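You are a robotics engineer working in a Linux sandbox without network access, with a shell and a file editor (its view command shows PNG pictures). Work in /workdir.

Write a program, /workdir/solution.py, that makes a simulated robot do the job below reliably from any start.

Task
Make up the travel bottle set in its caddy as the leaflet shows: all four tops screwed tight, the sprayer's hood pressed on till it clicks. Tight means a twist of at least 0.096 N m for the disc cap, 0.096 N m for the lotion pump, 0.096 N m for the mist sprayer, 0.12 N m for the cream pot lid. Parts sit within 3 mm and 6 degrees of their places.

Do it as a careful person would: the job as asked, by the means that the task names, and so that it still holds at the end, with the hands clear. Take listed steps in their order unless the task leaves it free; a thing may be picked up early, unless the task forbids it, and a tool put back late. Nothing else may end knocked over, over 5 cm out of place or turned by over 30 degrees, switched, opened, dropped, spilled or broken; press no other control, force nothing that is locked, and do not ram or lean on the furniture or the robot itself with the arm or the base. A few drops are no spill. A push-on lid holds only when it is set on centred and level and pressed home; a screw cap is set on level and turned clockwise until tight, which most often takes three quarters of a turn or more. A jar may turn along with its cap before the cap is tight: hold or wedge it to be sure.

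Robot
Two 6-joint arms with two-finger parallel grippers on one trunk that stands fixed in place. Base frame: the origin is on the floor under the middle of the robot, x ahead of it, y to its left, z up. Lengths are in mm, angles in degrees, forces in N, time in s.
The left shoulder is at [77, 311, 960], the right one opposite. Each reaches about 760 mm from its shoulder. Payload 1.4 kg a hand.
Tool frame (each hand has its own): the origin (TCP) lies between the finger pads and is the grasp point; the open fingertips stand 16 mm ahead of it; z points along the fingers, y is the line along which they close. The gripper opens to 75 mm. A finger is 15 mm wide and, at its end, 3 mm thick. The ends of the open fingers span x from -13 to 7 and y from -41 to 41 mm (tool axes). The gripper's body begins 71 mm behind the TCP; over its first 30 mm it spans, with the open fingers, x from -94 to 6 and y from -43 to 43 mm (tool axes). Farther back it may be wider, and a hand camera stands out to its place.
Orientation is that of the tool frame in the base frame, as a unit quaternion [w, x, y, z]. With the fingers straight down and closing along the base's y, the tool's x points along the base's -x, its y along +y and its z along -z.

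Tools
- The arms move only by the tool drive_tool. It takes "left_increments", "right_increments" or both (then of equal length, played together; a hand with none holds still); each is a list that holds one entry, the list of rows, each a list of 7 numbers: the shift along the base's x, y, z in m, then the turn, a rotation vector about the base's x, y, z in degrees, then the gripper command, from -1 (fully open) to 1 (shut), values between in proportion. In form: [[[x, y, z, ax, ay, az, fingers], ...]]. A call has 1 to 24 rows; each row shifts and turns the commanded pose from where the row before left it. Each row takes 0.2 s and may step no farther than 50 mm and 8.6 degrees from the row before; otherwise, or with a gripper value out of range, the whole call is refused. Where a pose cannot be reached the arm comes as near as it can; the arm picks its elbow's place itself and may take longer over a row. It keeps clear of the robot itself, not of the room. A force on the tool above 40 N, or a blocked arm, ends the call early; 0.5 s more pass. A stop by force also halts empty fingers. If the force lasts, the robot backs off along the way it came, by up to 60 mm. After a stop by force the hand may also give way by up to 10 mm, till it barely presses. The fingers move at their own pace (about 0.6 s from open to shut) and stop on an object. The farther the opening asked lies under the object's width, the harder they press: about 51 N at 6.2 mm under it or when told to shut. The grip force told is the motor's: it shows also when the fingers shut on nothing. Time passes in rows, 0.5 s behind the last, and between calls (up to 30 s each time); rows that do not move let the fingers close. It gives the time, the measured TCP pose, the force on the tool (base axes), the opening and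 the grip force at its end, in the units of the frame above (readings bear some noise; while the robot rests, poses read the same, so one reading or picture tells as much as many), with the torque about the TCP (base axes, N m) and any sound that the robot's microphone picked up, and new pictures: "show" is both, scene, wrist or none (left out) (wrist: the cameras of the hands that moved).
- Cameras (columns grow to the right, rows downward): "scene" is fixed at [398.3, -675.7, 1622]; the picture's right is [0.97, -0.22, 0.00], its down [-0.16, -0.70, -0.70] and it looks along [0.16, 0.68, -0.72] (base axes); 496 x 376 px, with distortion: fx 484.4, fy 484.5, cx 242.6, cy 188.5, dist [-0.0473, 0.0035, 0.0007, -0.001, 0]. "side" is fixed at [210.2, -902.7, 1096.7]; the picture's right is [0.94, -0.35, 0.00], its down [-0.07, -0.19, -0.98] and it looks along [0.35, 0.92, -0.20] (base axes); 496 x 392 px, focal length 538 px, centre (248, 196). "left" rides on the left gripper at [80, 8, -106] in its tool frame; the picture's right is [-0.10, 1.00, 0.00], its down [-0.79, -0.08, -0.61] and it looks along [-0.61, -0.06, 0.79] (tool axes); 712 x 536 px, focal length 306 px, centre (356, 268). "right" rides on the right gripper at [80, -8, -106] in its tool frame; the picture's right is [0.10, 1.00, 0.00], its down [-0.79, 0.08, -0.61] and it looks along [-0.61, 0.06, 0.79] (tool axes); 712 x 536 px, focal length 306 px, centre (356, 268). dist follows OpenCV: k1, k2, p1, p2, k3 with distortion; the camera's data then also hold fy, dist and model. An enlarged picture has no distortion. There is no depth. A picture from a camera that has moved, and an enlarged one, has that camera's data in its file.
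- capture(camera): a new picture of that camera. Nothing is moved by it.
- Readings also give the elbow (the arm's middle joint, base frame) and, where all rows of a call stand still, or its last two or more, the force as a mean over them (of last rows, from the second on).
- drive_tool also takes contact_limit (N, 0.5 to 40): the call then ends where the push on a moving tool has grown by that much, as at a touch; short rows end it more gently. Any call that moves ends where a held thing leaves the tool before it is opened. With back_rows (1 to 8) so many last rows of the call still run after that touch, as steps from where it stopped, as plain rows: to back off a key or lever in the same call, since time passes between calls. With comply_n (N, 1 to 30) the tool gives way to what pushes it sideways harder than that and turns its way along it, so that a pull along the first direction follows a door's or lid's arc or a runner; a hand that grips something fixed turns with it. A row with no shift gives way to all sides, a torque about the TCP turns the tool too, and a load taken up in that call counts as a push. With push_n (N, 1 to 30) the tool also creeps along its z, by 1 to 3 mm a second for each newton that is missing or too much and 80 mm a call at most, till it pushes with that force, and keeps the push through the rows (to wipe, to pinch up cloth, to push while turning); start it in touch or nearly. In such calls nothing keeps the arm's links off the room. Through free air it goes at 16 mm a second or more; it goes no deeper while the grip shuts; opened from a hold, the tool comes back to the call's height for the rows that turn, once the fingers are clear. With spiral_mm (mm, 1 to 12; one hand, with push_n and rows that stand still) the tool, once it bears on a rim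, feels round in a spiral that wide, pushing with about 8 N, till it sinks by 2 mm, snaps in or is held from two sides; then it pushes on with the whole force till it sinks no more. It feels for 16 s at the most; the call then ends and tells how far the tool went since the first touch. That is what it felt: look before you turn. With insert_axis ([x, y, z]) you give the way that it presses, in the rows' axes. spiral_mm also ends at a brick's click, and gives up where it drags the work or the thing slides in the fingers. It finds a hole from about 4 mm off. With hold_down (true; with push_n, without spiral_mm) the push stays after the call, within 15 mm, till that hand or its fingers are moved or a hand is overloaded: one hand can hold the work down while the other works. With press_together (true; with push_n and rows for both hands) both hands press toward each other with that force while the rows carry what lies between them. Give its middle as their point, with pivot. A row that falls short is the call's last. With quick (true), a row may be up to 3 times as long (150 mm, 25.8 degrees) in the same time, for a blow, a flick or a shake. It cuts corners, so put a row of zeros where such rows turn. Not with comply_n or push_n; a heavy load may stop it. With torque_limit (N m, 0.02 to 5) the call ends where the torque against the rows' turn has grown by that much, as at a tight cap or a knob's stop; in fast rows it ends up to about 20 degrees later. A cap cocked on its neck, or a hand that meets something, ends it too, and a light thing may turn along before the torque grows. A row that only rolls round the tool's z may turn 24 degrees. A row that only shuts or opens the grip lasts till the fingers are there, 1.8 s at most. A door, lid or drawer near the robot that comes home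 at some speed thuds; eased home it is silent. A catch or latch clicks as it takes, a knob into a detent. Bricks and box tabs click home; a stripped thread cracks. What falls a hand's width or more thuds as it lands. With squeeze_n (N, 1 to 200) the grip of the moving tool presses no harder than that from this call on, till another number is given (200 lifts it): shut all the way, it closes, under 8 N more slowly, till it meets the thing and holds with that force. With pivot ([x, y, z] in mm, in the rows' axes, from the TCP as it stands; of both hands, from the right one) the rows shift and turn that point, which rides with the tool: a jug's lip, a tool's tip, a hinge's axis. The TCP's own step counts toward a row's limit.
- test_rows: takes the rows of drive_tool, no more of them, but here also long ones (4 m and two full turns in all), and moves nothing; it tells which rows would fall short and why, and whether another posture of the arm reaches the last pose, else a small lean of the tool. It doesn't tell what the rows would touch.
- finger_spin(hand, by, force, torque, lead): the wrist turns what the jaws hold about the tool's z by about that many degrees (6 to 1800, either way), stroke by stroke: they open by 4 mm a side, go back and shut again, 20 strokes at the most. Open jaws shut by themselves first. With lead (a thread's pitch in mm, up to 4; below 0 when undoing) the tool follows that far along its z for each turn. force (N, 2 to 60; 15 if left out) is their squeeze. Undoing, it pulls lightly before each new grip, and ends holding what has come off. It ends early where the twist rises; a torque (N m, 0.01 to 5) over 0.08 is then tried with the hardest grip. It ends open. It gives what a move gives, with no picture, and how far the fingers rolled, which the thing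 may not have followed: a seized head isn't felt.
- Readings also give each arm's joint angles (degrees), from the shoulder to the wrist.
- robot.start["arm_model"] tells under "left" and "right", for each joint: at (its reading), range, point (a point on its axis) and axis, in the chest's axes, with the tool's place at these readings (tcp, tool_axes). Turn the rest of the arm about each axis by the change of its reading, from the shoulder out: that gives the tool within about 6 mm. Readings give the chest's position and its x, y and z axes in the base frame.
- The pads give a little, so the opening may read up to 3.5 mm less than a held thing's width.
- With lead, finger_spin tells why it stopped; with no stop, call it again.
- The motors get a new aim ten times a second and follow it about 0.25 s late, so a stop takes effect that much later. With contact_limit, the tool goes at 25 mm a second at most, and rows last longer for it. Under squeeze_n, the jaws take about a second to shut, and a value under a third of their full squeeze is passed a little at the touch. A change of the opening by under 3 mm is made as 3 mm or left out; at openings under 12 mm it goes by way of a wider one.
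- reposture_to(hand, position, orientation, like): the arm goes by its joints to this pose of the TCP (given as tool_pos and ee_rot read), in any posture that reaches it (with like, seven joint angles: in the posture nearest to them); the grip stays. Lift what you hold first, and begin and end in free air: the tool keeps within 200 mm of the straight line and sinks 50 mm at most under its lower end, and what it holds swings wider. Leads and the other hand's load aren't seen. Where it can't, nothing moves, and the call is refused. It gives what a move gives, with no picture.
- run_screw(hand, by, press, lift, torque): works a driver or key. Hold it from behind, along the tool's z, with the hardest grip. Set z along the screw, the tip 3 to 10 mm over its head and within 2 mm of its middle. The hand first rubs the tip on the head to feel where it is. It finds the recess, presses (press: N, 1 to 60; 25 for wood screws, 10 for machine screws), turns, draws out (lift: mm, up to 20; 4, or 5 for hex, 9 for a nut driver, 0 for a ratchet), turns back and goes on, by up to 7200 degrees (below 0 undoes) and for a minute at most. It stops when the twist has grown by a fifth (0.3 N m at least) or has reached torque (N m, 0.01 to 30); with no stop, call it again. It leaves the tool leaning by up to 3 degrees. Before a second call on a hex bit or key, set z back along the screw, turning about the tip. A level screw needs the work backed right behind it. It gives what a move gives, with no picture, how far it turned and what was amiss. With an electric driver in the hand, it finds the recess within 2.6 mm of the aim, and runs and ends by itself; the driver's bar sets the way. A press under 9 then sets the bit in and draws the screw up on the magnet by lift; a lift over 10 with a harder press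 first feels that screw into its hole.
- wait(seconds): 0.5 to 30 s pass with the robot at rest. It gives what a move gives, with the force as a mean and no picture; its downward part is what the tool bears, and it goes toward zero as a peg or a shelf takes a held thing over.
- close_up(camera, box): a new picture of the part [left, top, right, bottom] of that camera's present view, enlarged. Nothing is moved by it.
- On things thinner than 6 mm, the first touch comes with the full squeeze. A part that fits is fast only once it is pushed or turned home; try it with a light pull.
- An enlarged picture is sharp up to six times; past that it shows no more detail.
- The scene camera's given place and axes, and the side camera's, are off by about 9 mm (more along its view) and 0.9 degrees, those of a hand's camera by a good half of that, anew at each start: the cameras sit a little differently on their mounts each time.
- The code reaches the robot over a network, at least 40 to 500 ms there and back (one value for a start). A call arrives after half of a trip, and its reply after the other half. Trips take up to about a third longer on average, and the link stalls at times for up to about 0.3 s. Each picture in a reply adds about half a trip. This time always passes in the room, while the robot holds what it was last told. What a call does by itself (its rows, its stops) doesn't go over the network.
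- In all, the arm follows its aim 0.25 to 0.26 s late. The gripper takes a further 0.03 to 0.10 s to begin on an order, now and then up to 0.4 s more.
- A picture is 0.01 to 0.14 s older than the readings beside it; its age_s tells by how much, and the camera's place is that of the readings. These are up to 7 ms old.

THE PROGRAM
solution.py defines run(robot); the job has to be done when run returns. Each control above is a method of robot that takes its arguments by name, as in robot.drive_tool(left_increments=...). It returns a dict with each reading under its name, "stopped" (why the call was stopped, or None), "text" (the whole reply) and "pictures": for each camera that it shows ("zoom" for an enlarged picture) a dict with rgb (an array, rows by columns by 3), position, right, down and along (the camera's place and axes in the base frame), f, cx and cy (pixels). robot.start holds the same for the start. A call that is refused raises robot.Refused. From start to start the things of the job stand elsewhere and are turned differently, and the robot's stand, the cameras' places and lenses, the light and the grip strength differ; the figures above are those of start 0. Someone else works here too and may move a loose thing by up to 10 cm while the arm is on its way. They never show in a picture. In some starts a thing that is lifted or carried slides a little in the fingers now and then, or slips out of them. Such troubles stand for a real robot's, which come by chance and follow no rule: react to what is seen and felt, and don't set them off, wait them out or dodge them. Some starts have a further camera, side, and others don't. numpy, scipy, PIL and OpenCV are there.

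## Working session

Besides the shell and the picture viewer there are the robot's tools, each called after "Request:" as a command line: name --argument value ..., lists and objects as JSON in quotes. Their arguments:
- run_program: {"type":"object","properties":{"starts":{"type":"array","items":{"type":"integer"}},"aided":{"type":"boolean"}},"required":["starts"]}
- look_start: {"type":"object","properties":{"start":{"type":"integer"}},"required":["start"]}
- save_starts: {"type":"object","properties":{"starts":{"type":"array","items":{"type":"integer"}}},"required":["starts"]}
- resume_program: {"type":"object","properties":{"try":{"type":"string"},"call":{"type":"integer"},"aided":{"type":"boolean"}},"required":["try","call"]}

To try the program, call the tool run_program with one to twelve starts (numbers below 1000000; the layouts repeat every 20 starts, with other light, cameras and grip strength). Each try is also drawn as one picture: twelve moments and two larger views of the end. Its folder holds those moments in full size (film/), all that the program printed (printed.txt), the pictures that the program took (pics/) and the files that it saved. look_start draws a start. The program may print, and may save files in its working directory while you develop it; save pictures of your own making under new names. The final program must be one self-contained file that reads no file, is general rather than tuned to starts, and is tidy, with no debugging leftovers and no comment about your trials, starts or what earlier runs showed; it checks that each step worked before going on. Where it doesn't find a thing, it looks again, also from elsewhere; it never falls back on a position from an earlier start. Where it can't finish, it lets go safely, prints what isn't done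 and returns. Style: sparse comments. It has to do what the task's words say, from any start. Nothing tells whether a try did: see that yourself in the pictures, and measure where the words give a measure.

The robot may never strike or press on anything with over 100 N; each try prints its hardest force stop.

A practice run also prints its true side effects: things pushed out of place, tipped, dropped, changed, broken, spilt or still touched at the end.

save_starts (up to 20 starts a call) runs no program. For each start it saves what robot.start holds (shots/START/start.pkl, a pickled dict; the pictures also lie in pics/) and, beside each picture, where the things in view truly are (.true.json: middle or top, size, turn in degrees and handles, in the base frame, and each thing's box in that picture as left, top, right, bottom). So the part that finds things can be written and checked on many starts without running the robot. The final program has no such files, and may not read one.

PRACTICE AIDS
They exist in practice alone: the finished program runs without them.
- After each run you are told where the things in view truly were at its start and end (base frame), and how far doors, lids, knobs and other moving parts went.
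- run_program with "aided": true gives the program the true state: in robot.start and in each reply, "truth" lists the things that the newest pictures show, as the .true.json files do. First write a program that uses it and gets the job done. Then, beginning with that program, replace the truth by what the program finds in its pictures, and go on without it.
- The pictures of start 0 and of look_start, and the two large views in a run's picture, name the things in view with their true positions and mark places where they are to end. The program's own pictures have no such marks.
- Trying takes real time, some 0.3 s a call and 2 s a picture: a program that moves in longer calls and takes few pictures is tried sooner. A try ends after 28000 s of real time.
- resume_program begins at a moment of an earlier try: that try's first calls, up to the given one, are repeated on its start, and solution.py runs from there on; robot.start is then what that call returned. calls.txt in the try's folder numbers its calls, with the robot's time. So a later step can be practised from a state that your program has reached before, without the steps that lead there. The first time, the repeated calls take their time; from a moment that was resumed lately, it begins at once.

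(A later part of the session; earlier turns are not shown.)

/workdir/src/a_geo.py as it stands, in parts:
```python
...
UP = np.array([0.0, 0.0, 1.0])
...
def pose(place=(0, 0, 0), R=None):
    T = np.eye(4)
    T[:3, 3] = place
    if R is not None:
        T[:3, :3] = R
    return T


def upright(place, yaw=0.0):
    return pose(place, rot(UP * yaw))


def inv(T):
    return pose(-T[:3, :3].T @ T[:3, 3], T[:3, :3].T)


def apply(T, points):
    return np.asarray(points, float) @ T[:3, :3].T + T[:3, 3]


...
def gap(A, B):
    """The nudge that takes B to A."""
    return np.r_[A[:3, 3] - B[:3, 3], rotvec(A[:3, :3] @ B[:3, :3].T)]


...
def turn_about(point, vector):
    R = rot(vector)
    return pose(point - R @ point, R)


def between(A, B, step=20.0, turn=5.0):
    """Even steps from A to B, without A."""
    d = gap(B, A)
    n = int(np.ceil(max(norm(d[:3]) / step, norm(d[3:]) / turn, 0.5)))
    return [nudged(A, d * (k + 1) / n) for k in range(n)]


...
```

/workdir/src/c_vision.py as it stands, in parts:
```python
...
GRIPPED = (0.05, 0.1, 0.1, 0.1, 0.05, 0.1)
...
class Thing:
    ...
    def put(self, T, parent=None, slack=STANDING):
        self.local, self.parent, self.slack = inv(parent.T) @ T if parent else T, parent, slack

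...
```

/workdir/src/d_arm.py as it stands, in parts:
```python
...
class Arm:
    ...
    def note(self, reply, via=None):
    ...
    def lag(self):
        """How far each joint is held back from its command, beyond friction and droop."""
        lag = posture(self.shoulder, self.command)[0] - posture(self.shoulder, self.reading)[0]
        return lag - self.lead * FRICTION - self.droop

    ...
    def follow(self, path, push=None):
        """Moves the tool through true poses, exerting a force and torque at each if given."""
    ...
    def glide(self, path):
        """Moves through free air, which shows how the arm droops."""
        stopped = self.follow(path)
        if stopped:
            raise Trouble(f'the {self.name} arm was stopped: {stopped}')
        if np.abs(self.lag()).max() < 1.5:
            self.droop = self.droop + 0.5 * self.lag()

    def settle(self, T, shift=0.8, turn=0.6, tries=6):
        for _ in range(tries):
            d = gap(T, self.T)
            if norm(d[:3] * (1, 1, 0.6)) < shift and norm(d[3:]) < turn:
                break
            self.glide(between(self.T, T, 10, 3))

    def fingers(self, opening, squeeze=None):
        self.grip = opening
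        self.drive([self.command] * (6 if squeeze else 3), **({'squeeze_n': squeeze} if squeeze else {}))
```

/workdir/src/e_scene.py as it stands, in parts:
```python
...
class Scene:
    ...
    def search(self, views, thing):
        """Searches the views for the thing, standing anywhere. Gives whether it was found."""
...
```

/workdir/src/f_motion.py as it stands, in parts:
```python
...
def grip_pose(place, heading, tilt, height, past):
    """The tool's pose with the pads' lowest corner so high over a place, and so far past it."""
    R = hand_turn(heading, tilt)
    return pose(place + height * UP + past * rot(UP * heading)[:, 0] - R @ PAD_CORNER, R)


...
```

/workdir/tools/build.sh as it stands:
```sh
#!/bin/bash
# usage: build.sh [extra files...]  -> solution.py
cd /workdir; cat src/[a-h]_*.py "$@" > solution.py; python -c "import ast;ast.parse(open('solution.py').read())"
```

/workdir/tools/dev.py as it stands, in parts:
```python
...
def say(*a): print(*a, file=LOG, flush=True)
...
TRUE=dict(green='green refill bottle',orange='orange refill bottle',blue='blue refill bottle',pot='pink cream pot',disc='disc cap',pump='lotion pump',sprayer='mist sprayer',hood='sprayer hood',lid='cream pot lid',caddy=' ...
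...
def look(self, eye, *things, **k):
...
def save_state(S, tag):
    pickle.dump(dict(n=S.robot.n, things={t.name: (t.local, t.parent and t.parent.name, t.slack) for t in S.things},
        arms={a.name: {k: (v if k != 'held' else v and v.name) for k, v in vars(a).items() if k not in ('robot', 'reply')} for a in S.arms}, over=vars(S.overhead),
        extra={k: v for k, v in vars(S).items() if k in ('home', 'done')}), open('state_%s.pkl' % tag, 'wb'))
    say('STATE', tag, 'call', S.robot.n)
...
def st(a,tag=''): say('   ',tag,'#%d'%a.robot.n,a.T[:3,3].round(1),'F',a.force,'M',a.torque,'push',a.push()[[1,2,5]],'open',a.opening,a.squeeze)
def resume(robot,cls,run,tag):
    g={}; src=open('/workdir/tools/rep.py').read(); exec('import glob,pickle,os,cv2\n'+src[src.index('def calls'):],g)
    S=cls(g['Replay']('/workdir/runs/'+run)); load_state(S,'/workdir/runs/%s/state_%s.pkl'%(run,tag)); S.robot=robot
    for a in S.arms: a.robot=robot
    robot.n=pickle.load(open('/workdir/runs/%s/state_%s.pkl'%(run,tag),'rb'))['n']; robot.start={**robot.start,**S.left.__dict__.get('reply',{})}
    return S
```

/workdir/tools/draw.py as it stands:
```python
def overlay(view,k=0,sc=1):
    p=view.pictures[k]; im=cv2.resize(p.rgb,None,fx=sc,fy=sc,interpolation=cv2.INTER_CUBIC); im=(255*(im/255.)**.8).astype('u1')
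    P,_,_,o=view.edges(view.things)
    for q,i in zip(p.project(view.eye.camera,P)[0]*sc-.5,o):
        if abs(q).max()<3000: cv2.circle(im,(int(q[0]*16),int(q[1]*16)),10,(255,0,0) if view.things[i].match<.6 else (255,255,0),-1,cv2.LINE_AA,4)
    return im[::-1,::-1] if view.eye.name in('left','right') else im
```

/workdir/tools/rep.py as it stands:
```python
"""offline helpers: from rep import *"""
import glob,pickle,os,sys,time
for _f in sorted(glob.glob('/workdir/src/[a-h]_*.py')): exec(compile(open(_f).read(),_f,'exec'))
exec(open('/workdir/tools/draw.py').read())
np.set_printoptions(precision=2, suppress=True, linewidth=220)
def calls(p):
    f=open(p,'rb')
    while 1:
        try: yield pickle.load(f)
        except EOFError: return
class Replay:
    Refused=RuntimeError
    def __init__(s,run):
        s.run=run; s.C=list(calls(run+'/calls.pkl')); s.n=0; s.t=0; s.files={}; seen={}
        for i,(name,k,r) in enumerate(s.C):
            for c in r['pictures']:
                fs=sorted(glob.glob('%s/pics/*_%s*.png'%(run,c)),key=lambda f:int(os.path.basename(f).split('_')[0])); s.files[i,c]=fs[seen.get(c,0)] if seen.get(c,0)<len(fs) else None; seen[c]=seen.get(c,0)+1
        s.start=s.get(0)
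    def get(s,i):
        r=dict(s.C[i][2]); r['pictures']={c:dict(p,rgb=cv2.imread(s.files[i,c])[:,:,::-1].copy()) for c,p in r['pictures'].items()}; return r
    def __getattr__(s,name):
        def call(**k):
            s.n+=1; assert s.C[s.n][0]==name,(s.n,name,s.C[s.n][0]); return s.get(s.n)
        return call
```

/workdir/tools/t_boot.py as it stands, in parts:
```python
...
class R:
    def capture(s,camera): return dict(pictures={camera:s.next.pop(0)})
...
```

```bash
cd /workdir && cat > tools/x6.py <<'E'
def tru(S,*names):
    tr=S.robot.truth or []; tr=tr['things'] if isinstance(tr,dict) else tr
    return ' '.join('%s %s y%s t%s z%s'%(n,d['centre'][:2],d['yaw'],d['tilt'],d['foot_top_z']) for n in names for d in tr if d['name']==TRUE[n])
def sink(S,a,end,step=4):
    for T in between(a.T,end,step):
        a.follow([T])
        if a.T[2,3]-T[2,3]>3.5: return False
    return True
@guarded
def run(robot):
    S=resume(robot,Mover,'011_start2','hover'); a=S.left; t,b=S.named['disc'],S.named['green']
    def goal(z,hd):
        T=upright(apply(b.T,(0,0,z)))@inv(t.local); return turn_about(apply(b.T,(0,0,z)),UP*(hd-np.degrees(np.arctan2(T[1,2],T[0,2]))))@T
    sink(S,a,goal(70,25),3); down=np.array([0,0,-2.,0,0,0]); tot=0; H=lambda:(inv(b.T)@t.T)[:3,3].round(1)
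    for k in range(15):
        if k==6: save_state(S,'six')
        for hd in (range(15,-56,-10) if k>5 else (-15,-55)):
            z=H()[2]; P=between(a.T,goal(z,hd),10,5); a.follow(P,[down]*len(P)); st(a,'turned %d %s %s'%(tot+25-hd,H(),gap(goal(z,hd),a.T)[3:]))
        tot+=80
        a.follow([a.T]); S.look(a,S.caddy); say('TRU',tru(S,'disc','green','caddy'))
        a.fingers(46); a.held=None; t.put(t.T,b,(.3,.3,1.5,.01,.01,.01)); t.local=upright((0,0,H()[2]))
        G=lambda hd: grip_pose(t.place,hd,48,3.5,2)
        a.glide([G(hd) for hd in range(-45,26,7)]); S.look(a,t,S.caddy); say('free H',H()); a.settle(G(25)); say('TRU',tru(S,'disc','green','caddy'))
        a.fingers(0,25); t.put(t.T,a,GRIPPED); a.held=t
    a.follow([a.T]); a.fingers(46); a.glide(between(a.T,a.T@pose((0,0,-50))))
E
tools/build.sh tools/dev.py tools/x6.py
```

```text
(no output)
```

Request:
resume_program --try "runs/011_start2" --call 150 --aided true

```text
start 2: the program ran to its end; ended at 624 s after 244 calls; force stops 0; side effects: tb caddy is still touched; tb green is still touched; tb orange is still touched; picture: runs/013_start2/film.png
truly, at the start (base frame, mm): green refill bottle middle [500.0, 235.0, 792.0], turned -90.0 degrees; orange refill bottle middle [500.0, 160.0, 792.0], turned -90.0 degrees; blue refill bottle middle [500.0, 85.0, 792.0], turned -90.0 degrees; pink cream pot middle [500.0, 5.0, 773.0], turned -90.0 degrees; disc cap middle [490.0, -75.0, 760.0], turned -90.0 degrees; lotion pump middle [656.0, -110.0, 803.0], turned -90.0 degrees; mist sprayer middle [660.0, -185.0, 802.0], turned -90.0 degrees; sprayer hood middle [555.0, -185.0, 761.0], turned 180.0 degrees; cream pot lid middle [480.0, -160.0, 756.0], turned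 -90.0 degrees; hair towel middle [576.0, 576.0, 763.0], its own corners [[556.0, 567.0, 745.0], [682.0, 479.0, 748.0], [667.0, 660.0, 745.0], [465.0, 712.0, 745.0]], 33% lying open
truly, at the end (base frame, mm): green refill bottle middle [623.0, 273.0, 808.0], turned -62.0 degrees; orange refill bottle middle [655.0, 214.0, 805.0], turned -61.0 degrees; blue refill bottle middle [683.0, 159.0, 802.0], turned -62.0 degrees; pink cream pot middle [714.0, 101.0, 781.0], turned -62.0 degrees; disc cap middle [623.0, 274.0, 853.0], turned 5.0 degrees; lotion pump middle [657.0, -110.0, 803.0], turned -90.0 degrees; mist sprayer middle [661.0, -185.0, 802.0], turned -90.0 degrees; sprayer hood middle [555.0, -185.0, 761.0], turned 180.0 degrees; cream pot lid middle [480.0, -160.0, 756.0], turned -90.0 degrees; bottle caddy middle [668.0, 188.0, 770.0], turned -62.0 degrees; grey work board middle [575.0, 25.0, 777.0], turned -90.0 degrees; bottle leaflet middle [900.0, 32.0, 873.0], turned -101.0 degrees; hair towel middle [576.0, 576.0, 763.0], its own corners [[556.0, 567.0, 745.0], [682.0, 479.0, 748.0], [667.0, 660.0, 745.0], [465.0, 712.0, 745.0]], 33% lying open
```

```bash
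cd /workdir; grep -E "turned|TRU|free H|stopped|STATE" runs/013_start2/log.txt | cut -c1-210
```

```text
    turned 40 [-0.5  1.1 81.7] [-0.32 -0.08 -0.49] #157 [631.2 219.3 851.6] F [-0.7 -0.1 -0.1] M [-0.06 -0.08  0.06] push [ 0.18 -2.1  -0.18] open 25.1 14.8
    turned 80 [ 0.6  1.3 81.6] [-0.41 -0.09 -0.69] #158 [634.9 223.3 851.5] F [ 0.8 -0.1  1.7] M [-0.05  0.02  0.03] push [ 0.7  -1.62 -0.58] open 25.1 15.3
TRU disc [656.0, 204.0] y-102.0 t1 z[836.0, 861.0] green [656.0, 205.0] y-92.0 t1 z[754.0, 844.0] caddy [656.0, 110.0] y-90.0 t0 z[748.0, 782.0]
free H [-0.   0.3 82.1]
TRU disc [656.0, 206.0] y-102.0 t0 z[836.0, 861.0] green [656.0, 206.0] y-92.0 t0 z[754.0, 843.0] caddy [656.0, 110.0] y-90.0 t0 z[748.0, 782.0]
    turned 120 [ 0.1  0.  80.2] [-0.21  0.03 -0.32] #170 [634.  218.6 849.3] F [-2.   0.1  1.7] M [-0.03 -0.09  0.05] push [ 0.38 -1.17 -0.15] open 25.0 24.8
    turned 160 [ 0.8  0.4 80. ] [-0.36 -0.06 -0.27] #171 [636.7 221.1 849.2] F [-4.6 -0.4  2.3] M [-0.06 -0.06  0.12] push [-0.13 -3.32  0.92] open 25.0 24.7
TRU disc [657.0, 204.0] y179.0 t1 z[836.0, 861.0] green [656.0, 205.0] y-92.0 t1 z[754.0, 844.0] caddy [656.0, 110.0] y-90.0 t0 z[748.0, 782.0]
free H [-0.4  0.9 81.4]
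TRU disc [656.0, 206.0] y179.0 t0 z[835.0, 860.0] green [656.0, 206.0] y-92.0 t0 z[754.0, 843.0] caddy [656.0, 110.0] y-90.0 t0 z[748.0, 782.0]
    turned 200 [-0.3  2.  79. ] [-0.34  0.15 -0.16] #181 [632.7 219.4 850. ] F [-0.1  0.6  0.7] M [ 0.04 -0.06  0.05] push [-0.88 -0.53 -0.13] open 25.0 24.9
    turned 240 [ 0.9  1.8 78.9] [-0.3   0.57 -0.45] #182 [635.3 222.  849.9] F [-1.8 -0.2  2.3] M [-0.06 -0.08  0.04] push [ 1.68  1.67 -3.03] open 25.0 25.5
TRU disc [656.0, 205.0] y101.0 t0 z[835.0, 860.0] green [656.0, 205.0] y-93.0 t0 z[754.0, 843.0] caddy [656.0, 110.0] y-90.0 t0 z[748.0, 782.0]
free H [-0.3  0.1 80.8]
TRU disc [656.0, 206.0] y101.0 t0 z[835.0, 859.0] green [656.0, 206.0] y-93.0 t0 z[754.0, 843.0] caddy [656.0, 110.0] y-90.0 t0 z[748.0, 782.0]
    turned 280 [ 0.1  1.6 78.9] [-0.04 -0.21 -0.21] #190 [634.  219.5 853.8] F [ 4.4 -0.4  2.4] M [0.01 0.04 0.08] push [-0.02 -1.9   0.09] open 24.6 24.9
    turned 320 [ 0.3  1.5 78.3] [-0.5   0.22 -0.35] #191 [635.5 222.  853.1] F [-4.8  0.2  1.2] M [ 0.04 -0.02  0.04] push [ 1.11 -0.11 -1.63] open 24.6 24.6
TRU disc [656.0, 205.0] y22.0 t1 z[834.0, 859.0] green [656.0, 205.0] y-93.0 t0 z[754.0, 843.0] caddy [656.0, 110.0] y-90.0 t0 z[748.0, 782.0]
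free H [ 0.1 -0.2 80.1]
TRU disc [656.0, 206.0] y22.0 t0 z[834.0, 859.0] green [656.0, 206.0] y-93.0 t0 z[754.0, 843.0] caddy [656.0, 110.0] y-90.0 t0 z[748.0, 782.0]
    turned 360 [-0.4  0.7 77.4] [-0.06 -0.14 -0.37] #200 [632.3 218.5 850.9] F [-0.2  0.2  0.9] M [-0.08 -0.05  0.03] push [ 0.05 -1.12 -0.1 ] open 25.3 21.8
    turned 400 [-0.1 -1.  76.8] [-0.17  0.06 -0.45] #201 [633.9 220.  850.3] F [-6.7 -0.5  1.9] M [-0.1   0.01  0.02] push [ 1.85  0.29 -2.03] open 25.3 21.4
TRU disc [655.0, 205.0] y-55.0 t1 z[834.0, 859.0] green [656.0, 205.0] y-92.0 t1 z[754.0, 844.0] caddy [656.0, 110.0] y-90.0 t0 z[748.0, 782.0]
free H [-0.2  1.  79.4]
TRU disc [656.0, 206.0] y-54.0 t0 z[834.0, 858.0] green [656.0, 206.0] y-92.0 t0 z[754.0, 843.0] caddy [656.0, 110.0] y-90.0 t0 z[748.0, 782.0]
    turned 440 [-0.1  1.3 77.3] [-0.65 -0.28 -0.5 ] #214 [634.4 218.9 848.4] F [-3.4  0.2  2.5] M [ 0.05 -0.05  0.06] push [ 1.27 -2.25 -0.06] open 24.8 24.9
    turned 480 [ 0.6  1.8 77.1] [-0.58  0.2  -0.43] #215 [636.6 221.3 848.3] F [-6.  -0.7  2.5] M [ 0.02 -0.05  0.05] push [ 0.78 -1.   -1.05] open 24.8 24.7
TRU disc [657.0, 205.0] y-133.0 t1 z[833.0, 858.0] green [657.0, 205.0] y-93.0 t1 z[754.0, 843.0] caddy [656.0, 110.0] y-90.0 t0 z[748.0, 782.0]
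free H [-0.3  0.6 78.8]
TRU disc [656.0, 206.0] y-133.0 t0 z[833.0, 857.0] green [656.0, 206.0] y-92.0 t0 z[754.0, 843.0] caddy [656.0, 109.0] y-90.0 t0 z[748.0, 782.0]
STATE six call 223
    turned 490 [-0.6  0.8 75.9] [-0.31 -0.14 -0.44] #224 [632.9 216.  849.6] F [ 1.2 -0.4  0.2] M [ 0.03 -0.1   0.06] push [ 0.7  -1.24 -0.19] open 25.0 24.5
    turned 500 [-0.3  0.8 76.3] [-0.54 -0.02 -0.23] #225 [632.9 216.6 850. ] F [ 4.9 -0.5  0.2] M [ 0.02 -0.02  0.04] push [ 0.73 -2.32 -0.16] open 25.0 24.8
    turned 510 [-0.6  0.8 75.9] [-0.37  0.3  -0.27] #226 [632.4 217.6 849.6] F [ 2.1 -1.6  1.6] M [0.01 0.   0.02] push [-0.87 -0.77 -0.08] open 25.0 25.1
    turned 520 [-0.7  1.3 74.5] [-0.56  0.3  -0.54] #227 [632.3 218.9 848.2] F [-3.2  0.4  2.3] M [ 0.01 -0.05  0.04] push [-0.38 -0.38 -0.4 ] open 25.0 24.8
    turned 530 [-0.2  1.4 74.1] [-0.4   0.16 -0.36] #228 [633.1 219.9 847.9] F [-2.6 -1.   1.2] M [-0.03 -0.1   0.05] push [-0.06 -1.35 -0.35] open 25.0 24.8
    turned 540 [-0.5  0.9 74.1] [-0.46  0.38 -0.61] #229 [632.9 220.1 847.9] F [-2.6  0.   1.2] M [-0.01  0.    0.03] push [ 0.38 -0.24 -1.32] open 25.0 25.3
    turned 550 [ 0.3  2.  74. ] [-0.48  0.27 -0.59] #230 [634.3 222.  847.7] F [-5.7  0.2  2.9] M [-0.08 -0.03  0.09] push [ 0.55 -0.6  -1.23] open 25.0 24.6
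    turned 560 [ 0.6  1.2 74.9] [-0.32  0.61 -0.56] #231 [635.  221.9 848.6] F [0.8 0.3 2.4] M [-0.01  0.02  0.05] push [ 2.47  2.16 -3.91] open 25.0 25.0
TRU disc [656.0, 205.0] y149.0 t0 z[832.0, 857.0] green [656.0, 205.0] y-93.0 t0 z[754.0, 843.0] caddy [656.0, 109.0] y-90.0 t0 z[748.0, 782.0]
free H [-0.5  1.4 77.9]
TRU disc [656.0, 205.0] y149.0 t0 z[832.0, 857.0] green [656.0, 205.0] y-93.0 t0 z[754.0, 843.0] caddy [656.0, 109.0] y-90.0 t0 z[748.0, 782.0]
    turned 570 [-0.7  1.7 77. ] [-0.28 -0.66 -0.36] #241 [634.  217.8 849.5] F [ 0.6 -0.4  2.1] M [ 0.05 -0.02  0.07] push [ 3.15 -3.98 -0.8 ] open 25.0 24.7
    turned 580 [-0.8  2.6 77.3] [-0.23  0.02 -0.25] #242 [633.5 219.6 849.7] F [ 3.8 -0.9  0.6] M [0.05 0.08 0.04] push [-1.3  -1.77  0.15] open 25.0 24.6
    turned 590 [-0.8  1.9 76.2] [-0.4  -0.24 -0.26] #243 [633.5 219.6 848.6] F [-2.3  1.5  1.1] M [ 0.05 -0.04  0.1 ] push [ 0.09 -2.06 -0.04] open 25.0 24.5
    turned 600 [-0.5  2.7 75.7] [-0.34 -0.08 -0.66] #244 [634.  221.1 848.2] F [1.8 0.2 1.6] M [ 0.04 -0.04  0.09] push [-0.16 -1.91 -0.15] open 25.0 24.1
    turned 610 [ 0.   2.7 75.5] [-0.13  0.01 -0.38] #245 [634.8 222.  847.9] F [-0.4 -1.2  1.1] M [ 0.05 -0.05  0.04] push [-0.57 -1.83 -0.07] open 25.0 24.2
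    turned 620 [ 0.3  2.4 75.3] [-0.34  0.25 -0.31] #246 [635.4 222.3 847.7] F [-1.2 -0.2  1.2] M [ 0.01 -0.04  0.07] push [-0.27 -1.35 -0.4 ] open 25.0 24.3
    turned 630 [ 1.3  2.6 76. ] [-0.51  0.33 -0.1 ] #247 [636.8 223.  848.4] F [1.7 0.1 2.6] M [0.09 0.03 0.07] push [-0.37 -2.54  0.27] open 25.0 24.6
    turned 640 [ 1.7  1.9 75.4] [-0.57  0.26 -0.1 ] #248 [637.8 222.8 847.8] F [-4.  -1.   2.5] M [ 0.08 -0.07  0.08] push [-0.64 -3.09  1.09] open 25.0 24.5
TRU disc [658.0, 207.0] y72.0 t2 z[832.0, 857.0] green [657.0, 206.0] y-92.0 t2 z[754.0, 845.0] caddy [656.0, 109.0] y-90.0 t0 z[748.0, 782.0]
free H [-0.5  0.2 77.6]
TRU disc [656.0, 205.0] y72.0 t0 z[832.0, 856.0] green [656.0, 205.0] y-92.0 t0 z[754.0, 843.0] caddy [656.0, 109.0] y-90.0 t0 z[748.0, 782.0]
    turned 650 [-0.8  0.2 76. ] [ 0.02 -0.19 -0.48] #258 [631.4 215.7 848.7] F [-0.7 -0.4  1.1] M [ 0.01 -0.05  0.04] push [ 0.84 -1.96 -0.24] open 25.0 25.6
    turned 660 [-0.1  0.6 75.8] [-0.2  -0.52 -0.53] #259 [632.1 217.1 848.6] F [ 0.9 -0.4  1.5] M [ 0.03 -0.04  0.05] push [ 3.02 -3.97 -0.54] open 25.0 25.1
    turned 670 [-0.4  0.7 75.2] [-0.29 -0.34 -0.66] #260 [631.7 218.2 847.9] F [-1.2  0.4  2.7] M [0.05 0.02 0.08] push [ 1.57 -2.83 -0.23] open 25.0 25.4
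    turned 680 [-0.9 -0.  74.5] [-0.47 -0.17 -0.41] #261 [631.3 218.6 847.2] F [-2.5  0.3  0.8] M [ 0.01 -0.18  0.05] push [ 0.84 -2.06 -0.21] open 25.0 25.0
    turned 690 [-0.8  0.5 74.2] [-0.41 -0.   -0.55] #262 [631.7 220.2 846.9] F [-1.5 -0.5  1. ] M [ 0.02 -0.08  0.08] push [ 0.37 -1.53 -0.47] open 25.0 25.1
    turned 700 [-0.5  0.1 74.1] [-0.45 -0.13 -0.47] #263 [632.7 220.7 846.9] F [-1.9 -0.7  1.3] M [ 0.04 -0.04  0.  ] push [ 0.75 -2.13 -0.29] open 25.0 25.2
    turned 710 [-0.2  1.1 73.9] [-0.25 -0.09 -0.61] #264 [633.6 222.5 846.7] F [-4.1  0.   3.2] M [ 0.01 -0.11  0.11] push [ 0.51 -1.42 -0.7 ] open 25.0 25.8
    turned 720 [-0.1  0.4 74.1] [-0.38  0.12 -0.82] #265 [634.5 222.5 846.9] F [-2.9  0.4  1. ] M [-0.04 -0.03  0.12] push [ 2.42  1.03 -3.08] open 25.0 24.8
TRU disc [656.0, 205.0] y-7.0 t0 z[832.0, 856.0] green [656.0, 205.0] y-93.0 t0 z[755.0, 844.0] caddy [655.0, 110.0] y-90.0 t0 z[748.0, 782.0]
free H [-0.8  1.6 76.7]
TRU disc [655.0, 206.0] y-6.0 t0 z[831.0, 855.0] green [655.0, 206.0] y-92.0 t0 z[754.0, 843.0] caddy [655.0, 110.0] y-90.0 t0 z[748.0, 782.0]
    turned 730 [-1.   2.2 76.1] [-0.33  0.18 -0.51] #277 [631.  217.6 848.1] F [3.2 0.  2.5] M [0.09 0.12 0.2 ] push [-1.79 -0.84  0.33] open 25.1 21.7
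    turned 740 [-1.1  1.8 75.4] [-0.46 -0.02 -1.02] #278 [630.9 218.1 847.4] F [-2.  -0.2  1.4] M [ 0.05 -0.03  0.19] push [ 0.47 -1.76 -0.24] open 25.1 21.1
    turned 750 [-0.3  2.  75.3] [-0.12  0.2  -1.14] #279 [631.8 219.2 847.3] F [ 2.7 -1.   1.1] M [0.03 0.05 0.2 ] push [-0.25 -1.35 -0.24] open 25.1 21.3
    turned 760 [ 0.4  1.8 74.3] [-0.02  0.31 -1.44] #280 [632.7 219.9 846.3] F [-0.1 -1.1  1.8] M [0.04 0.03 0.29] push [-0.04 -0.53 -0.51] open 24.8 24.4
    turned 770 [-1.5  4.5 73.9] [-0.27 -0.14 -1.59] #281 [631.6 223.4 846. ] F [-1.8  0.6  3.5] M [ 0.08 -0.01  0.31] push [-0.58 -1.16 -0.76] open 24.8 23.7
    turned 780 [-1.2  7.9 73.4] [-0.54 -0.29 -2.15] #282 [632.7 227.3 845.7] F [-6.2  0.2  4. ] M [ 0.09 -0.1   0.45] push [-0.62 -1.15 -1.11] open 24.8 24.6
    turned 790 [-0.9  7.1 73.2] [-0.41 -0.52 -2.13] #283 [633.7 227.2 845.4] F [-7.   1.1  3.4] M [ 0.11 -0.05  0.26] push [-0.08 -1.16 -1.35] open 25.3 26.3
    turned 800 [ 0.   4.1 73.9] [-0.49  0.29 -1.42] #284 [634.9 224.6 846.1] F [-2.8 -0.3  2.3] M [-0.01  0.02  0.17] push [ 2.71  2.73 -4.73] open 25.0 25.2
TRU disc [653.0, 213.0] y-43.0 t0 z[831.0, 855.0] green [653.0, 213.0] y-110.0 t0 z[754.0, 843.0] caddy [625.0, 122.0] y-107.0 t0 z[748.0, 782.0]
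free H [-0.1  1.1 75.7]
TRU disc [653.0, 213.0] y-39.0 t0 z[831.0, 855.0] green [653.0, 213.0] y-106.0 t0 z[754.0, 843.0] caddy [625.0, 122.0] y-107.0 t0 z[748.0, 782.0]
    turned 810 [-2.4  0.4 75.2] [-0.14 -0.31 -0.43] #295 [623.1 222.4 845.6] F [ 2.7 -1.4  2.3] M [0.01 0.13 0.31] push [-0.28 -2.14  0.01] open 25.3 22.2
    turned 820 [-1.   0.8 74.9] [-0.1  -0.08 -1.08] #296 [624.4 223.7 845.3] F [ 2.1 -1.5  1.1] M [0.03 0.07 0.29] push [ 0.9  -2.19 -0.32] open 25.3 21.7
    turned 830 [ 0.1  1.2 74.6] [ 0.16  0.2  -1.19] #297 [625.4 225.2 844.9] F [ 1.5 -0.9  1.6] M [0.07 0.06 0.27] push [ 0.12 -1.36 -0.27] open 25.0 24.6
    turned 840 [-0.6  4.3 73.4] [-0.29 -0.21 -2.01] #298 [625.3 229.2 843.8] F [-1.8 -0.3  3. ] M [-0.01 -0.01  0.31] push [ 0.46 -1.71 -0.47] open 25.0 24.3
    turned 850 [-0.9  7.5 73.4] [-0.44 -0.33 -2.59] #299 [625.7 233.4 843.8] F [-1.8 -0.7  2.6] M [-0.03 -0.02  0.37] push [-0.19 -2.02 -0.71] open 25.0 24.8
    turned 860 [-1.6  8.1 73.4] [-0.66 -0.56 -2.44] #300 [625.7 234.9 843.9] F [-1.9  1.3  2.9] M [ 0.09 -0.02  0.39] push [-0.21 -2.09 -0.96] open 25.1 26.2
    turned 870 [ 1.   9.6 73.5] [-1.01 -0.51 -2.59] #301 [629.2 236.9 844. ] F [-2.7  0.2  1.8] M [ 0.04 -0.05  0.35] push [-0.32 -2.8  -0.3 ] open 25.1 25.9
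    turned 880 [ 2.7  7.6 73.8] [-1.24 -0.25 -2.31] #302 [631.5 235.4 844.2] F [-3.1 -0.1  0.7] M [0.01 0.   0.37] push [ 0.18 -2.81 -0.12] open 25.1 26.1
TRU disc [654.0, 221.0] y-84.0 t0 z[831.0, 855.0] green [654.0, 221.0] y-151.0 t0 z[754.0, 843.0] caddy [572.0, 170.0] y-148.0 t0 z[748.0, 782.0]
free H [-0.2  1.5 78. ]
TRU disc [646.0, 218.0] y-80.0 t0 z[831.0, 855.0] green [646.0, 218.0] y-148.0 t0 z[754.0, 843.0] caddy [565.0, 166.0] y-148.0 t0 z[748.0, 782.0]
    turned 890 [-9.1  2.6 65.6] [-0.59 -2.65  0.34] #312 [584.2 212.8 835.9] F [-1.4  1.  -0.1] M [-0.02  0.01 -0.01] push [ 0.62 -0.56 -0.09] open 0.0 2.3
    turned 900 [-5.1  2.  61. ] [-0.58 -1.33 -0.19] #313 [587.4 213.8 831.2] F [1.  0.  1.1] M [-0.01  0.01  0.02] push [ 0.7  -2.27 -0.16] open 0.0 2.6
    turned 910 [-3.3 -0.  59.8] [-0.3  -0.37 -0.23] #314 [588.9 213.5 829.9] F [1.2 0.6 0.3] M [-0.06 -0.03  0.05] push [ 0.15 -2.24 -0.17] open 0.0 2.2
    turned 920 [-2.8  0.  58.1] [-0.4  -0.31 -0.  ] #315 [589.3 214.7 828.1] F [-2.5  0.3  2.7] M [ 0.05 -0.04  0.02] push [ 0.22 -1.9  -0.22] open 0.0 1.9
    turned 930 [-1.4  0.1 56.1] [ 0.05 -0.05 -0.19] #316 [590.8 216.3 826. ] F [-1.2  0.8  0.9] M [-0.02 -0.02  0.04] push [-0.03 -0.98 -0.34] open 0.0 2.4
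    turned 940 [-1.6  1.  52.5] [-0.34 -0.22 -0.31] #317 [590.8 218.2 822.5] F [-1.3 -0.4  1.6] M [-0.03 -0.06  0.07] push [ 0.44 -0.76 -0.51] open 0.0 2.0
    turned 950 [-8.2  4.9 39.1] [-0.77 -2.24 -0.53] #318 [584.7 221.7 809.5] F [-4.6  0.3  1. ] M [ 0.   -0.01  0.06] push [ 0.15  0.4  -0.5 ] open 0.0 2.6
    turned 960 [-7.8  4.6 27.8] [-1.21 -1.96 -0.81] #319 [585.5 222.1 798.2] F [-2.2  0.5  0.4] M [ 0.02 -0.03  0.01] push [ 1.48 -0.35 -1.48] open 0.0 2.3
TRU disc [646.0, 218.0] y-80.0 t0 z[831.0, 855.0] green [646.0, 218.0] y-148.0 t0 z[754.0, 843.0] caddy [565.0, 166.0] y-148.0 t0 z[748.0, 782.0]
free H [-0.  -0.  31.2]
TRU disc [621.0, 239.0] y-8.0 t11 z[836.0, 867.0] green [624.0, 230.0] y-76.0 t11 z[761.0, 855.0] caddy [650.0, 131.0] y-76.0 t0 z[747.0, 781.0]
    turned 970 [ 1.8 -0.5 25.8] [-0.17  0.78 -0.72] #332 [610.8 219.8 796.6] F [ 2.2 -4.6  0.7] M [0.15 0.03 0.05] push [ 0.94  1.81 -0.17] open 0.0 4.6
    turned 980 [ 1.  11.2 15.6] [-0.53 -0.26 -2.31] #333 [610.2 230.6 786.4] F [ 1.7 -2.1  1.7] M [0.1  0.03 0.03] push [-1.17  2.66 -0.13] open 0.0 4.8
    turned 990 [-1.1  9.8  6.8] [-0.45 -0.28 -1.91] #334 [609.5 228.2 777.6] F [-2.6 -0.7  3.4] M [ 0.03  0.02 -0.04] push [-2.16  1.25 -0.03] open 0.0 4.6
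    turned 1000 [ 2.9 11.7  4.1] [-0.48  0.2  -3.05] #335 [614.  229.5 774.8] F [-1.4 -1.9  4.9] M [0.09 0.15 0.17] push [-1.61 -0.76 -0.35] open 0.0 4.6
    turned 1010 [ 8.7 18.5  3.9] [-0.97  1.07 -5.24] #336 [619.6 235.7 774.7] F [-3.7 -1.6  5.6] M [0.13 0.07 0.42] push [-1.92 -0.81 -0.87] open 0.0 4.2
    turned 1020 [15.5 24.5  4.5] [-1.51  2.   -5.99] #337 [626.1 240.8 775.4] F [-1.8 -0.9  5.9] M [0.03 0.02 0.48] push [-2.82  0.33 -0.94] open 0.0 4.1
    turned 1030 [18.6 26.2  4.1] [-2.44  2.3  -6.17] #338 [629.5 241.1 775.1] F [-3.3  0.7  4.3] M [-0.11 -0.27  0.55] push [-2.76  0.57 -1.16] open 0.0 4.3
    turned 1040 [22.9 27.   4.4] [-3.2   3.   -6.05] #339 [633.7 240.5 775.3] F [-1.3 -0.4  5.5] M [-0.06 -0.12  0.55] push [-2.42  0.46 -1.38] open 0.0 3.8
TRU disc [675.0, 260.0] y-45.0 t2 z[830.0, 856.0] green [675.0, 258.0] y-112.0 t2 z[753.0, 844.0] caddy [637.0, 168.0] y-112.0 t0 z[747.0, 781.0]
free H [-0. -0.  6.]
TRU disc [611.0, 257.0] y12.0 t3 z[831.0, 857.0] green [612.0, 255.0] y-55.0 t3 z[754.0, 844.0] caddy [669.0, 175.0] y-54.0 t0 z[748.0, 782.0]
    turned 1050 [ 7.1 12.8  2.1] [-0.19  1.14 -3.  ] #352 [612.9 245.7 772.2] F [ 0.5 -1.6  2.9] M [-0.02 -0.02  0.16] push [-2.56  1.6   0.01] open 0.0 17.8
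    turned 1060 [11.2 20.3  1.4] [-0.33  1.81 -5.82] #353 [618.  253.2 771.6] F [ 0.1 -0.8  3.8] M [-0.16 -0.04  0.38] push [-3.29  0.63 -0.28] open 0.0 17.1
    turned 1070 [13.6 23.9  0.8] [-0.46  2.01 -7.08] #354 [622.8 256.  771.3] F [-1.4  0.5  3.7] M [-0.26 -0.08  0.35] push [-3.77  0.68 -0.47] open 0.0 17.7
    turned 1080 [17.2 26.5  0.5] [-0.46  2.11 -8.02] #355 [628.9 257.5 771. ] F [0.4 0.6 4.5] M [-0.42 -0.06  0.49] push [-3.87  1.09 -0.74] open 0.0 17.8
    turned 1090 [20.3 22.4  0.3] [-0.29  2.26 -7.91] #356 [635.7 251.6 770.9] F [1.3 1.2 3.7] M [-0.48  0.03  0.38] push [-3.07  2.34 -0.91] open 0.0 17.1
    turned 1100 [21.  20.2  0.4] [-0.12  2.15 -7.85] #357 [639.5 246.8 771. ] F [-0.6  1.3  2.7] M [-0.58  0.03  0.52] push [-2.5   2.01 -1.37] open 0.0 16.9
    turned 1110 [21.7 17.   0.9] [-0.19  1.89 -7.03] #358 [642.9 240.1 771.5] F [ 3.8 -0.5  2.7] M [-0.49  0.23  0.55] push [-2.07  1.89 -1.27] open 0.0 16.7
    turned 1120 [20.6 15.5  0.7] [-0.42  1.32 -6.64] #359 [643.7 234.6 771.2] F [2.7 0.3 4. ] M [-0.47  0.3   0.57] push [-1.34  1.31 -1.66] open 0.0 17.0
TRU disc [691.0, 246.0] y-58.0 t0 z[830.0, 855.0] green [691.0, 246.0] y-125.0 t0 z[754.0, 843.0] caddy [637.0, 167.0] y-124.0 t0 z[748.0, 782.0]
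free H [0.  0.  1.4]
TRU disc [645.0, 257.0] y2.0 t2 z[831.0, 856.0] green [646.0, 256.0] y-65.0 t2 z[754.0, 844.0] caddy [688.0, 168.0] y-64.0 t0 z[748.0, 782.0]
    turned 1130 [ 3.1 11.  -4.1] [-0.35  0.88 -2.3 ] #372 [633.7 245.  765.8] F [ 0.6 -2.5  2.6] M [ 0.03 -0.02  0.09] push [-1.44  1.79 -0.08] open 0.0 36.7
    turned 1140 [ 7.3 12.1 -3.9] [ 0.47  1.87 -3.96] #373 [639.4 246.2 765.8] F [ 4.  -3.3  0.6] M [-0.15  0.24  0.43] push [-1.23  0.81 -0.36] open 0.0 36.0
    turned 1150 [ 7.7 21.9 -4.8] [ 0.68  1.7  -5.86] #374 [641.6 255.7 765. ] F [-1.6 -0.6  2. ] M [-0.29 -0.2   0.36] push [-3.76  0.69 -0.3 ] open 0.0 36.5
    turned 1160 [10.5 25.3 -5.8] [ 0.63  1.85 -7.2 ] #375 [646.1 258.3 764. ] F [-4.4 -0.3  7.1] M [-0.42 -0.15  0.37] push [-3.45  1.47 -0.67] open 0.0 36.4
    turned 1170 [14.2 23.5 -5.1] [ 0.72  1.79 -7.49] #376 [651.7 255.5 764.8] F [ 1.9 -0.1  2.7] M [-0.53  0.1   0.6 ] push [-2.55  1.98 -0.79] open 0.0 36.2
    turned 1180 [14.1 23.7 -5.3] [ 0.94  1.43 -6.99] #377 [653.5 254.3 764.5] F [ 0.2 -0.8  3.7] M [-0.6   0.05  0.53] push [-3.34  1.94 -0.9 ] open 0.0 36.1
    turned 1190 [16.  19.  -5.3] [ 0.4   1.01 -7.09] #378 [657.  247.7 764.5] F [-0.1  0.7  3.5] M [-0.72  0.17  0.58] push [-1.72  2.07 -0.85] open 0.0 36.4
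    turned 1200 [14.8 15.8 -5.4] [ 0.19  0.74 -6.09] #379 [657.1 242.2 764.5] F [ 0.4 -0.7  2.8] M [-0.66  0.38  0.58] push [-0.79  1.15 -1.46] open 0.0 35.6
TRU disc [707.0, 251.0] y-60.0 t0 z[830.0, 855.0] green [707.0, 251.0] y-127.0 t0 z[754.0, 843.0] caddy [650.0, 173.0] y-126.0 t0 z[748.0, 782.0]
free H [ 0.  0. -5.]
TRU disc [661.0, 266.0] y1.0 t3 z[830.0, 857.0] green [662.0, 263.0] y-66.0 t3 z[754.0, 844.0] caddy [703.0, 174.0] y-66.0 t0 z[748.0, 782.0]
```

View /workdir/runs/013_start2/film.png

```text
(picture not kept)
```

```bash
cd /workdir
python - <<'E'
import sys; sys.path.insert(0,'tools')
from rep import *
C=list(calls('runs/013_start2/calls.pkl'))
keys=set()
for n,k,r in C: keys|=set(r)
print(keys)
print(C[130][0],C[130][2]['text'][:1500])
import re
for i,(n,k,r) in enumerate(C):
    if re.search('sound|heard|click|crack|thud',r.get('text','')): print(i,r['text'][-300:])
E
sed -i "s#def resume(robot,cls,run,tag):#def resume(robot,cls,run,tag,base=None):#; s#g\['Replay'\]('/workdir/runs/'+run)#g['Replay']('/workdir/runs/'+(base or run))#" tools/dev.py
cat > tools/x7.py <<'E'
def tru(S,*names):
    tr=S.robot.truth or []; tr=tr['things'] if isinstance(tr,dict) else tr
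    return ' '.join('%s %s y%s t%s z%s'%(n,d['centre'][:2],d['yaw'],d['tilt'],d['foot_top_z'][0]) for n in names for d in tr if d['name']==TRUE[n])
@guarded
def run(robot):
    S=resume(robot,Mover,'013_start2','six','011_start2'); a=S.left; t,b=S.named['disc'],S.named['green']
    def goal(z,hd):
        T=upright(apply(b.T,(0,0,z)))@inv(t.local); return turn_about(apply(b.T,(0,0,z)),UP*(hd-np.degrees(np.arctan2(T[1,2],T[0,2]))))@T
    down=np.array([0,0,-1.5,0,0,0]); tot=480; H=lambda:(inv(b.T)@t.T)[:3,3].round(1)
    for k,end in enumerate((-45,-45,-45,-55)):
        z=H()[2]
        for hd in (range(21,end-1,-4) if k>2 else (-10,end)):
            P=between(a.T,goal(z,hd),10,5); a.follow(P,[down]*len(P)); M=[a.torque[2]]; g=gap(goal(z,hd),a.T)[5]
            if k>2:
                for i in range(2): a.note(robot.wait(seconds=0.5)); M.append(a.torque[2])
                robot.capture(camera='left')
            say('turned',tot+25-hd,np.array(M),'lag %.2f'%g,a.lag(),a.opening,a.squeeze,tru(S,'disc','green','caddy'))
        tot+=25-end
        a.follow([a.T]); S.look(a,S.caddy); say('TRU',tru(S,'disc','green','caddy'))
        a.fingers(46); a.held=None; t.put(t.T,b,(.3,.3,1.5,.01,.01,.01)); t.local=upright((0,0,H()[2]))
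        if k==3: break
        G=lambda hd: grip_pose(t.place,hd,48,3.5,2)
        for hd in (-20,0,25): a.glide(between(a.T,G(hd))); say('back',a.torque[2])
        S.look(a,t,S.caddy); say('free H',H()); a.settle(G(25))
        a.fingers(0,40); t.put(t.T,a,GRIPPED); a.held=t
    a.glide(between(a.T,a.T@pose((0,0,-50)))); robot.capture(camera='left'); say('TRU',tru(S,'disc','green','caddy'))
E
tools/build.sh tools/dev.py tools/x7.py
```

```text
{'left_finger_force', 'taken', 'text', 'right_ee_rot', 'right_opening', 'right_mean force', 'chest position', 'arm_model', 'stopped', 'pictures', 'left_joint angles', 'right_tool_pos', 'right_ft_torque', 'right_finger_force', 'right_contact_force', 'left_elbow', 'left_mean force', 'left_tool_pos', 'right_joint angles', 'right_elbow', 'truth', 'time', 'left_ee_rot', "left joints allow a turn about the tool's z of", 'left_ft_torque', 'left_opening', 'chest axes', 'left_contact_force'}
drive_tool time: 427.2
left_tool_pos: [651.4, 210.1, 860.1]
left_ee_rot: [0.425, 0.091, 0.898, -0.069]
left_contact_force: [-0.1, -1.1, 1.8]
left_ft_torque: [0.04, 0.03, 0.29]
left_opening: 24.8
left_finger_force: 24.4
left_joint angles: [7.0, 45.6, 0.0, 81.3, 2.4, 83.8, -1.6]
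left_elbow: [267.0, 273.9, 1145.0]
right_tool_pos: [381.8, -385.5, 1001.6]
right_ee_rot: [0.523, -0.004, 0.852, -0.028]
right_contact_force: [0.2, -0.4, 0.2]
right_ft_torque: [0.02, 0.0, 0.02]
right_opening: 0.0
right_finger_force: 36.7
right_joint angles: [-21.6, -28.4, 0.0, 141.7, 4.9, 73.2, -12.1]
right_elbow: [-38.0, -261.0, 1191.9]
left joints allow a turn about the tool's z of: [110.0, -120.0]
chest position: [0.0, -0.2, 960.1]
chest axes: [[1.0, 0.0, 0.0], [0.0, 1.0, 0.0], [0.0, 0.0, 1.0]]
```

Request:
resume_program --try "runs/013_start2" --call 223 --aided true

```text
start 2: the program ran to its end; ended at 484 s after 123 calls; force stops 0; side effects: none; picture: runs/014_start2/film.png
truly, at the start (base frame, mm): green refill bottle middle [500.0, 235.0, 792.0], turned -90.0 degrees; orange refill bottle middle [500.0, 160.0, 792.0], turned -90.0 degrees; blue refill bottle middle [500.0, 85.0, 792.0], turned -90.0 degrees; pink cream pot middle [500.0, 5.0, 773.0], turned -90.0 degrees; disc cap middle [490.0, -75.0, 760.0], turned -90.0 degrees; lotion pump middle [656.0, -110.0, 803.0], turned -90.0 degrees; mist sprayer middle [660.0, -185.0, 802.0], turned -90.0 degrees; sprayer hood middle [555.0, -185.0, 761.0], turned 180.0 degrees; cream pot lid middle [480.0, -160.0, 756.0], turned -90.0 degrees; hair towel middle [576.0, 576.0, 763.0], its own corners [[556.0, 567.0, 745.0], [682.0, 479.0, 748.0], [667.0, 660.0, 745.0], [465.0, 712.0, 745.0]], 33% lying open
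truly, at the end (base frame, mm): green refill bottle middle [656.0, 208.0, 798.0], turned -121.0 degrees; orange refill bottle middle [625.0, 152.0, 798.0], turned -117.0 degrees; blue refill bottle middle [595.0, 96.0, 798.0], turned -119.0 degrees; pink cream pot middle [562.0, 38.0, 779.0], turned -119.0 degrees; disc cap middle [656.0, 208.0, 843.0], turned -54.0 degrees; lotion pump middle [656.0, -110.0, 803.0], turned -90.0 degrees; mist sprayer middle [660.0, -185.0, 802.0], turned -90.0 degrees; sprayer hood middle [555.0, -185.0, 761.0], turned 180.0 degrees; cream pot lid middle [480.0, -160.0, 756.0], turned -90.0 degrees; bottle caddy middle [609.0, 124.0, 765.0], turned -119.0 degrees; grey work board middle [575.0, 25.0, 777.0], turned -90.0 degrees; bottle leaflet middle [900.0, 32.0, 873.0], turned -101.0 degrees; hair towel middle [576.0, 576.0, 763.0], its own corners [[556.0, 567.0, 745.0], [682.0, 479.0, 748.0], [667.0, 660.0, 745.0], [465.0, 712.0, 745.0]], 33% lying open
```

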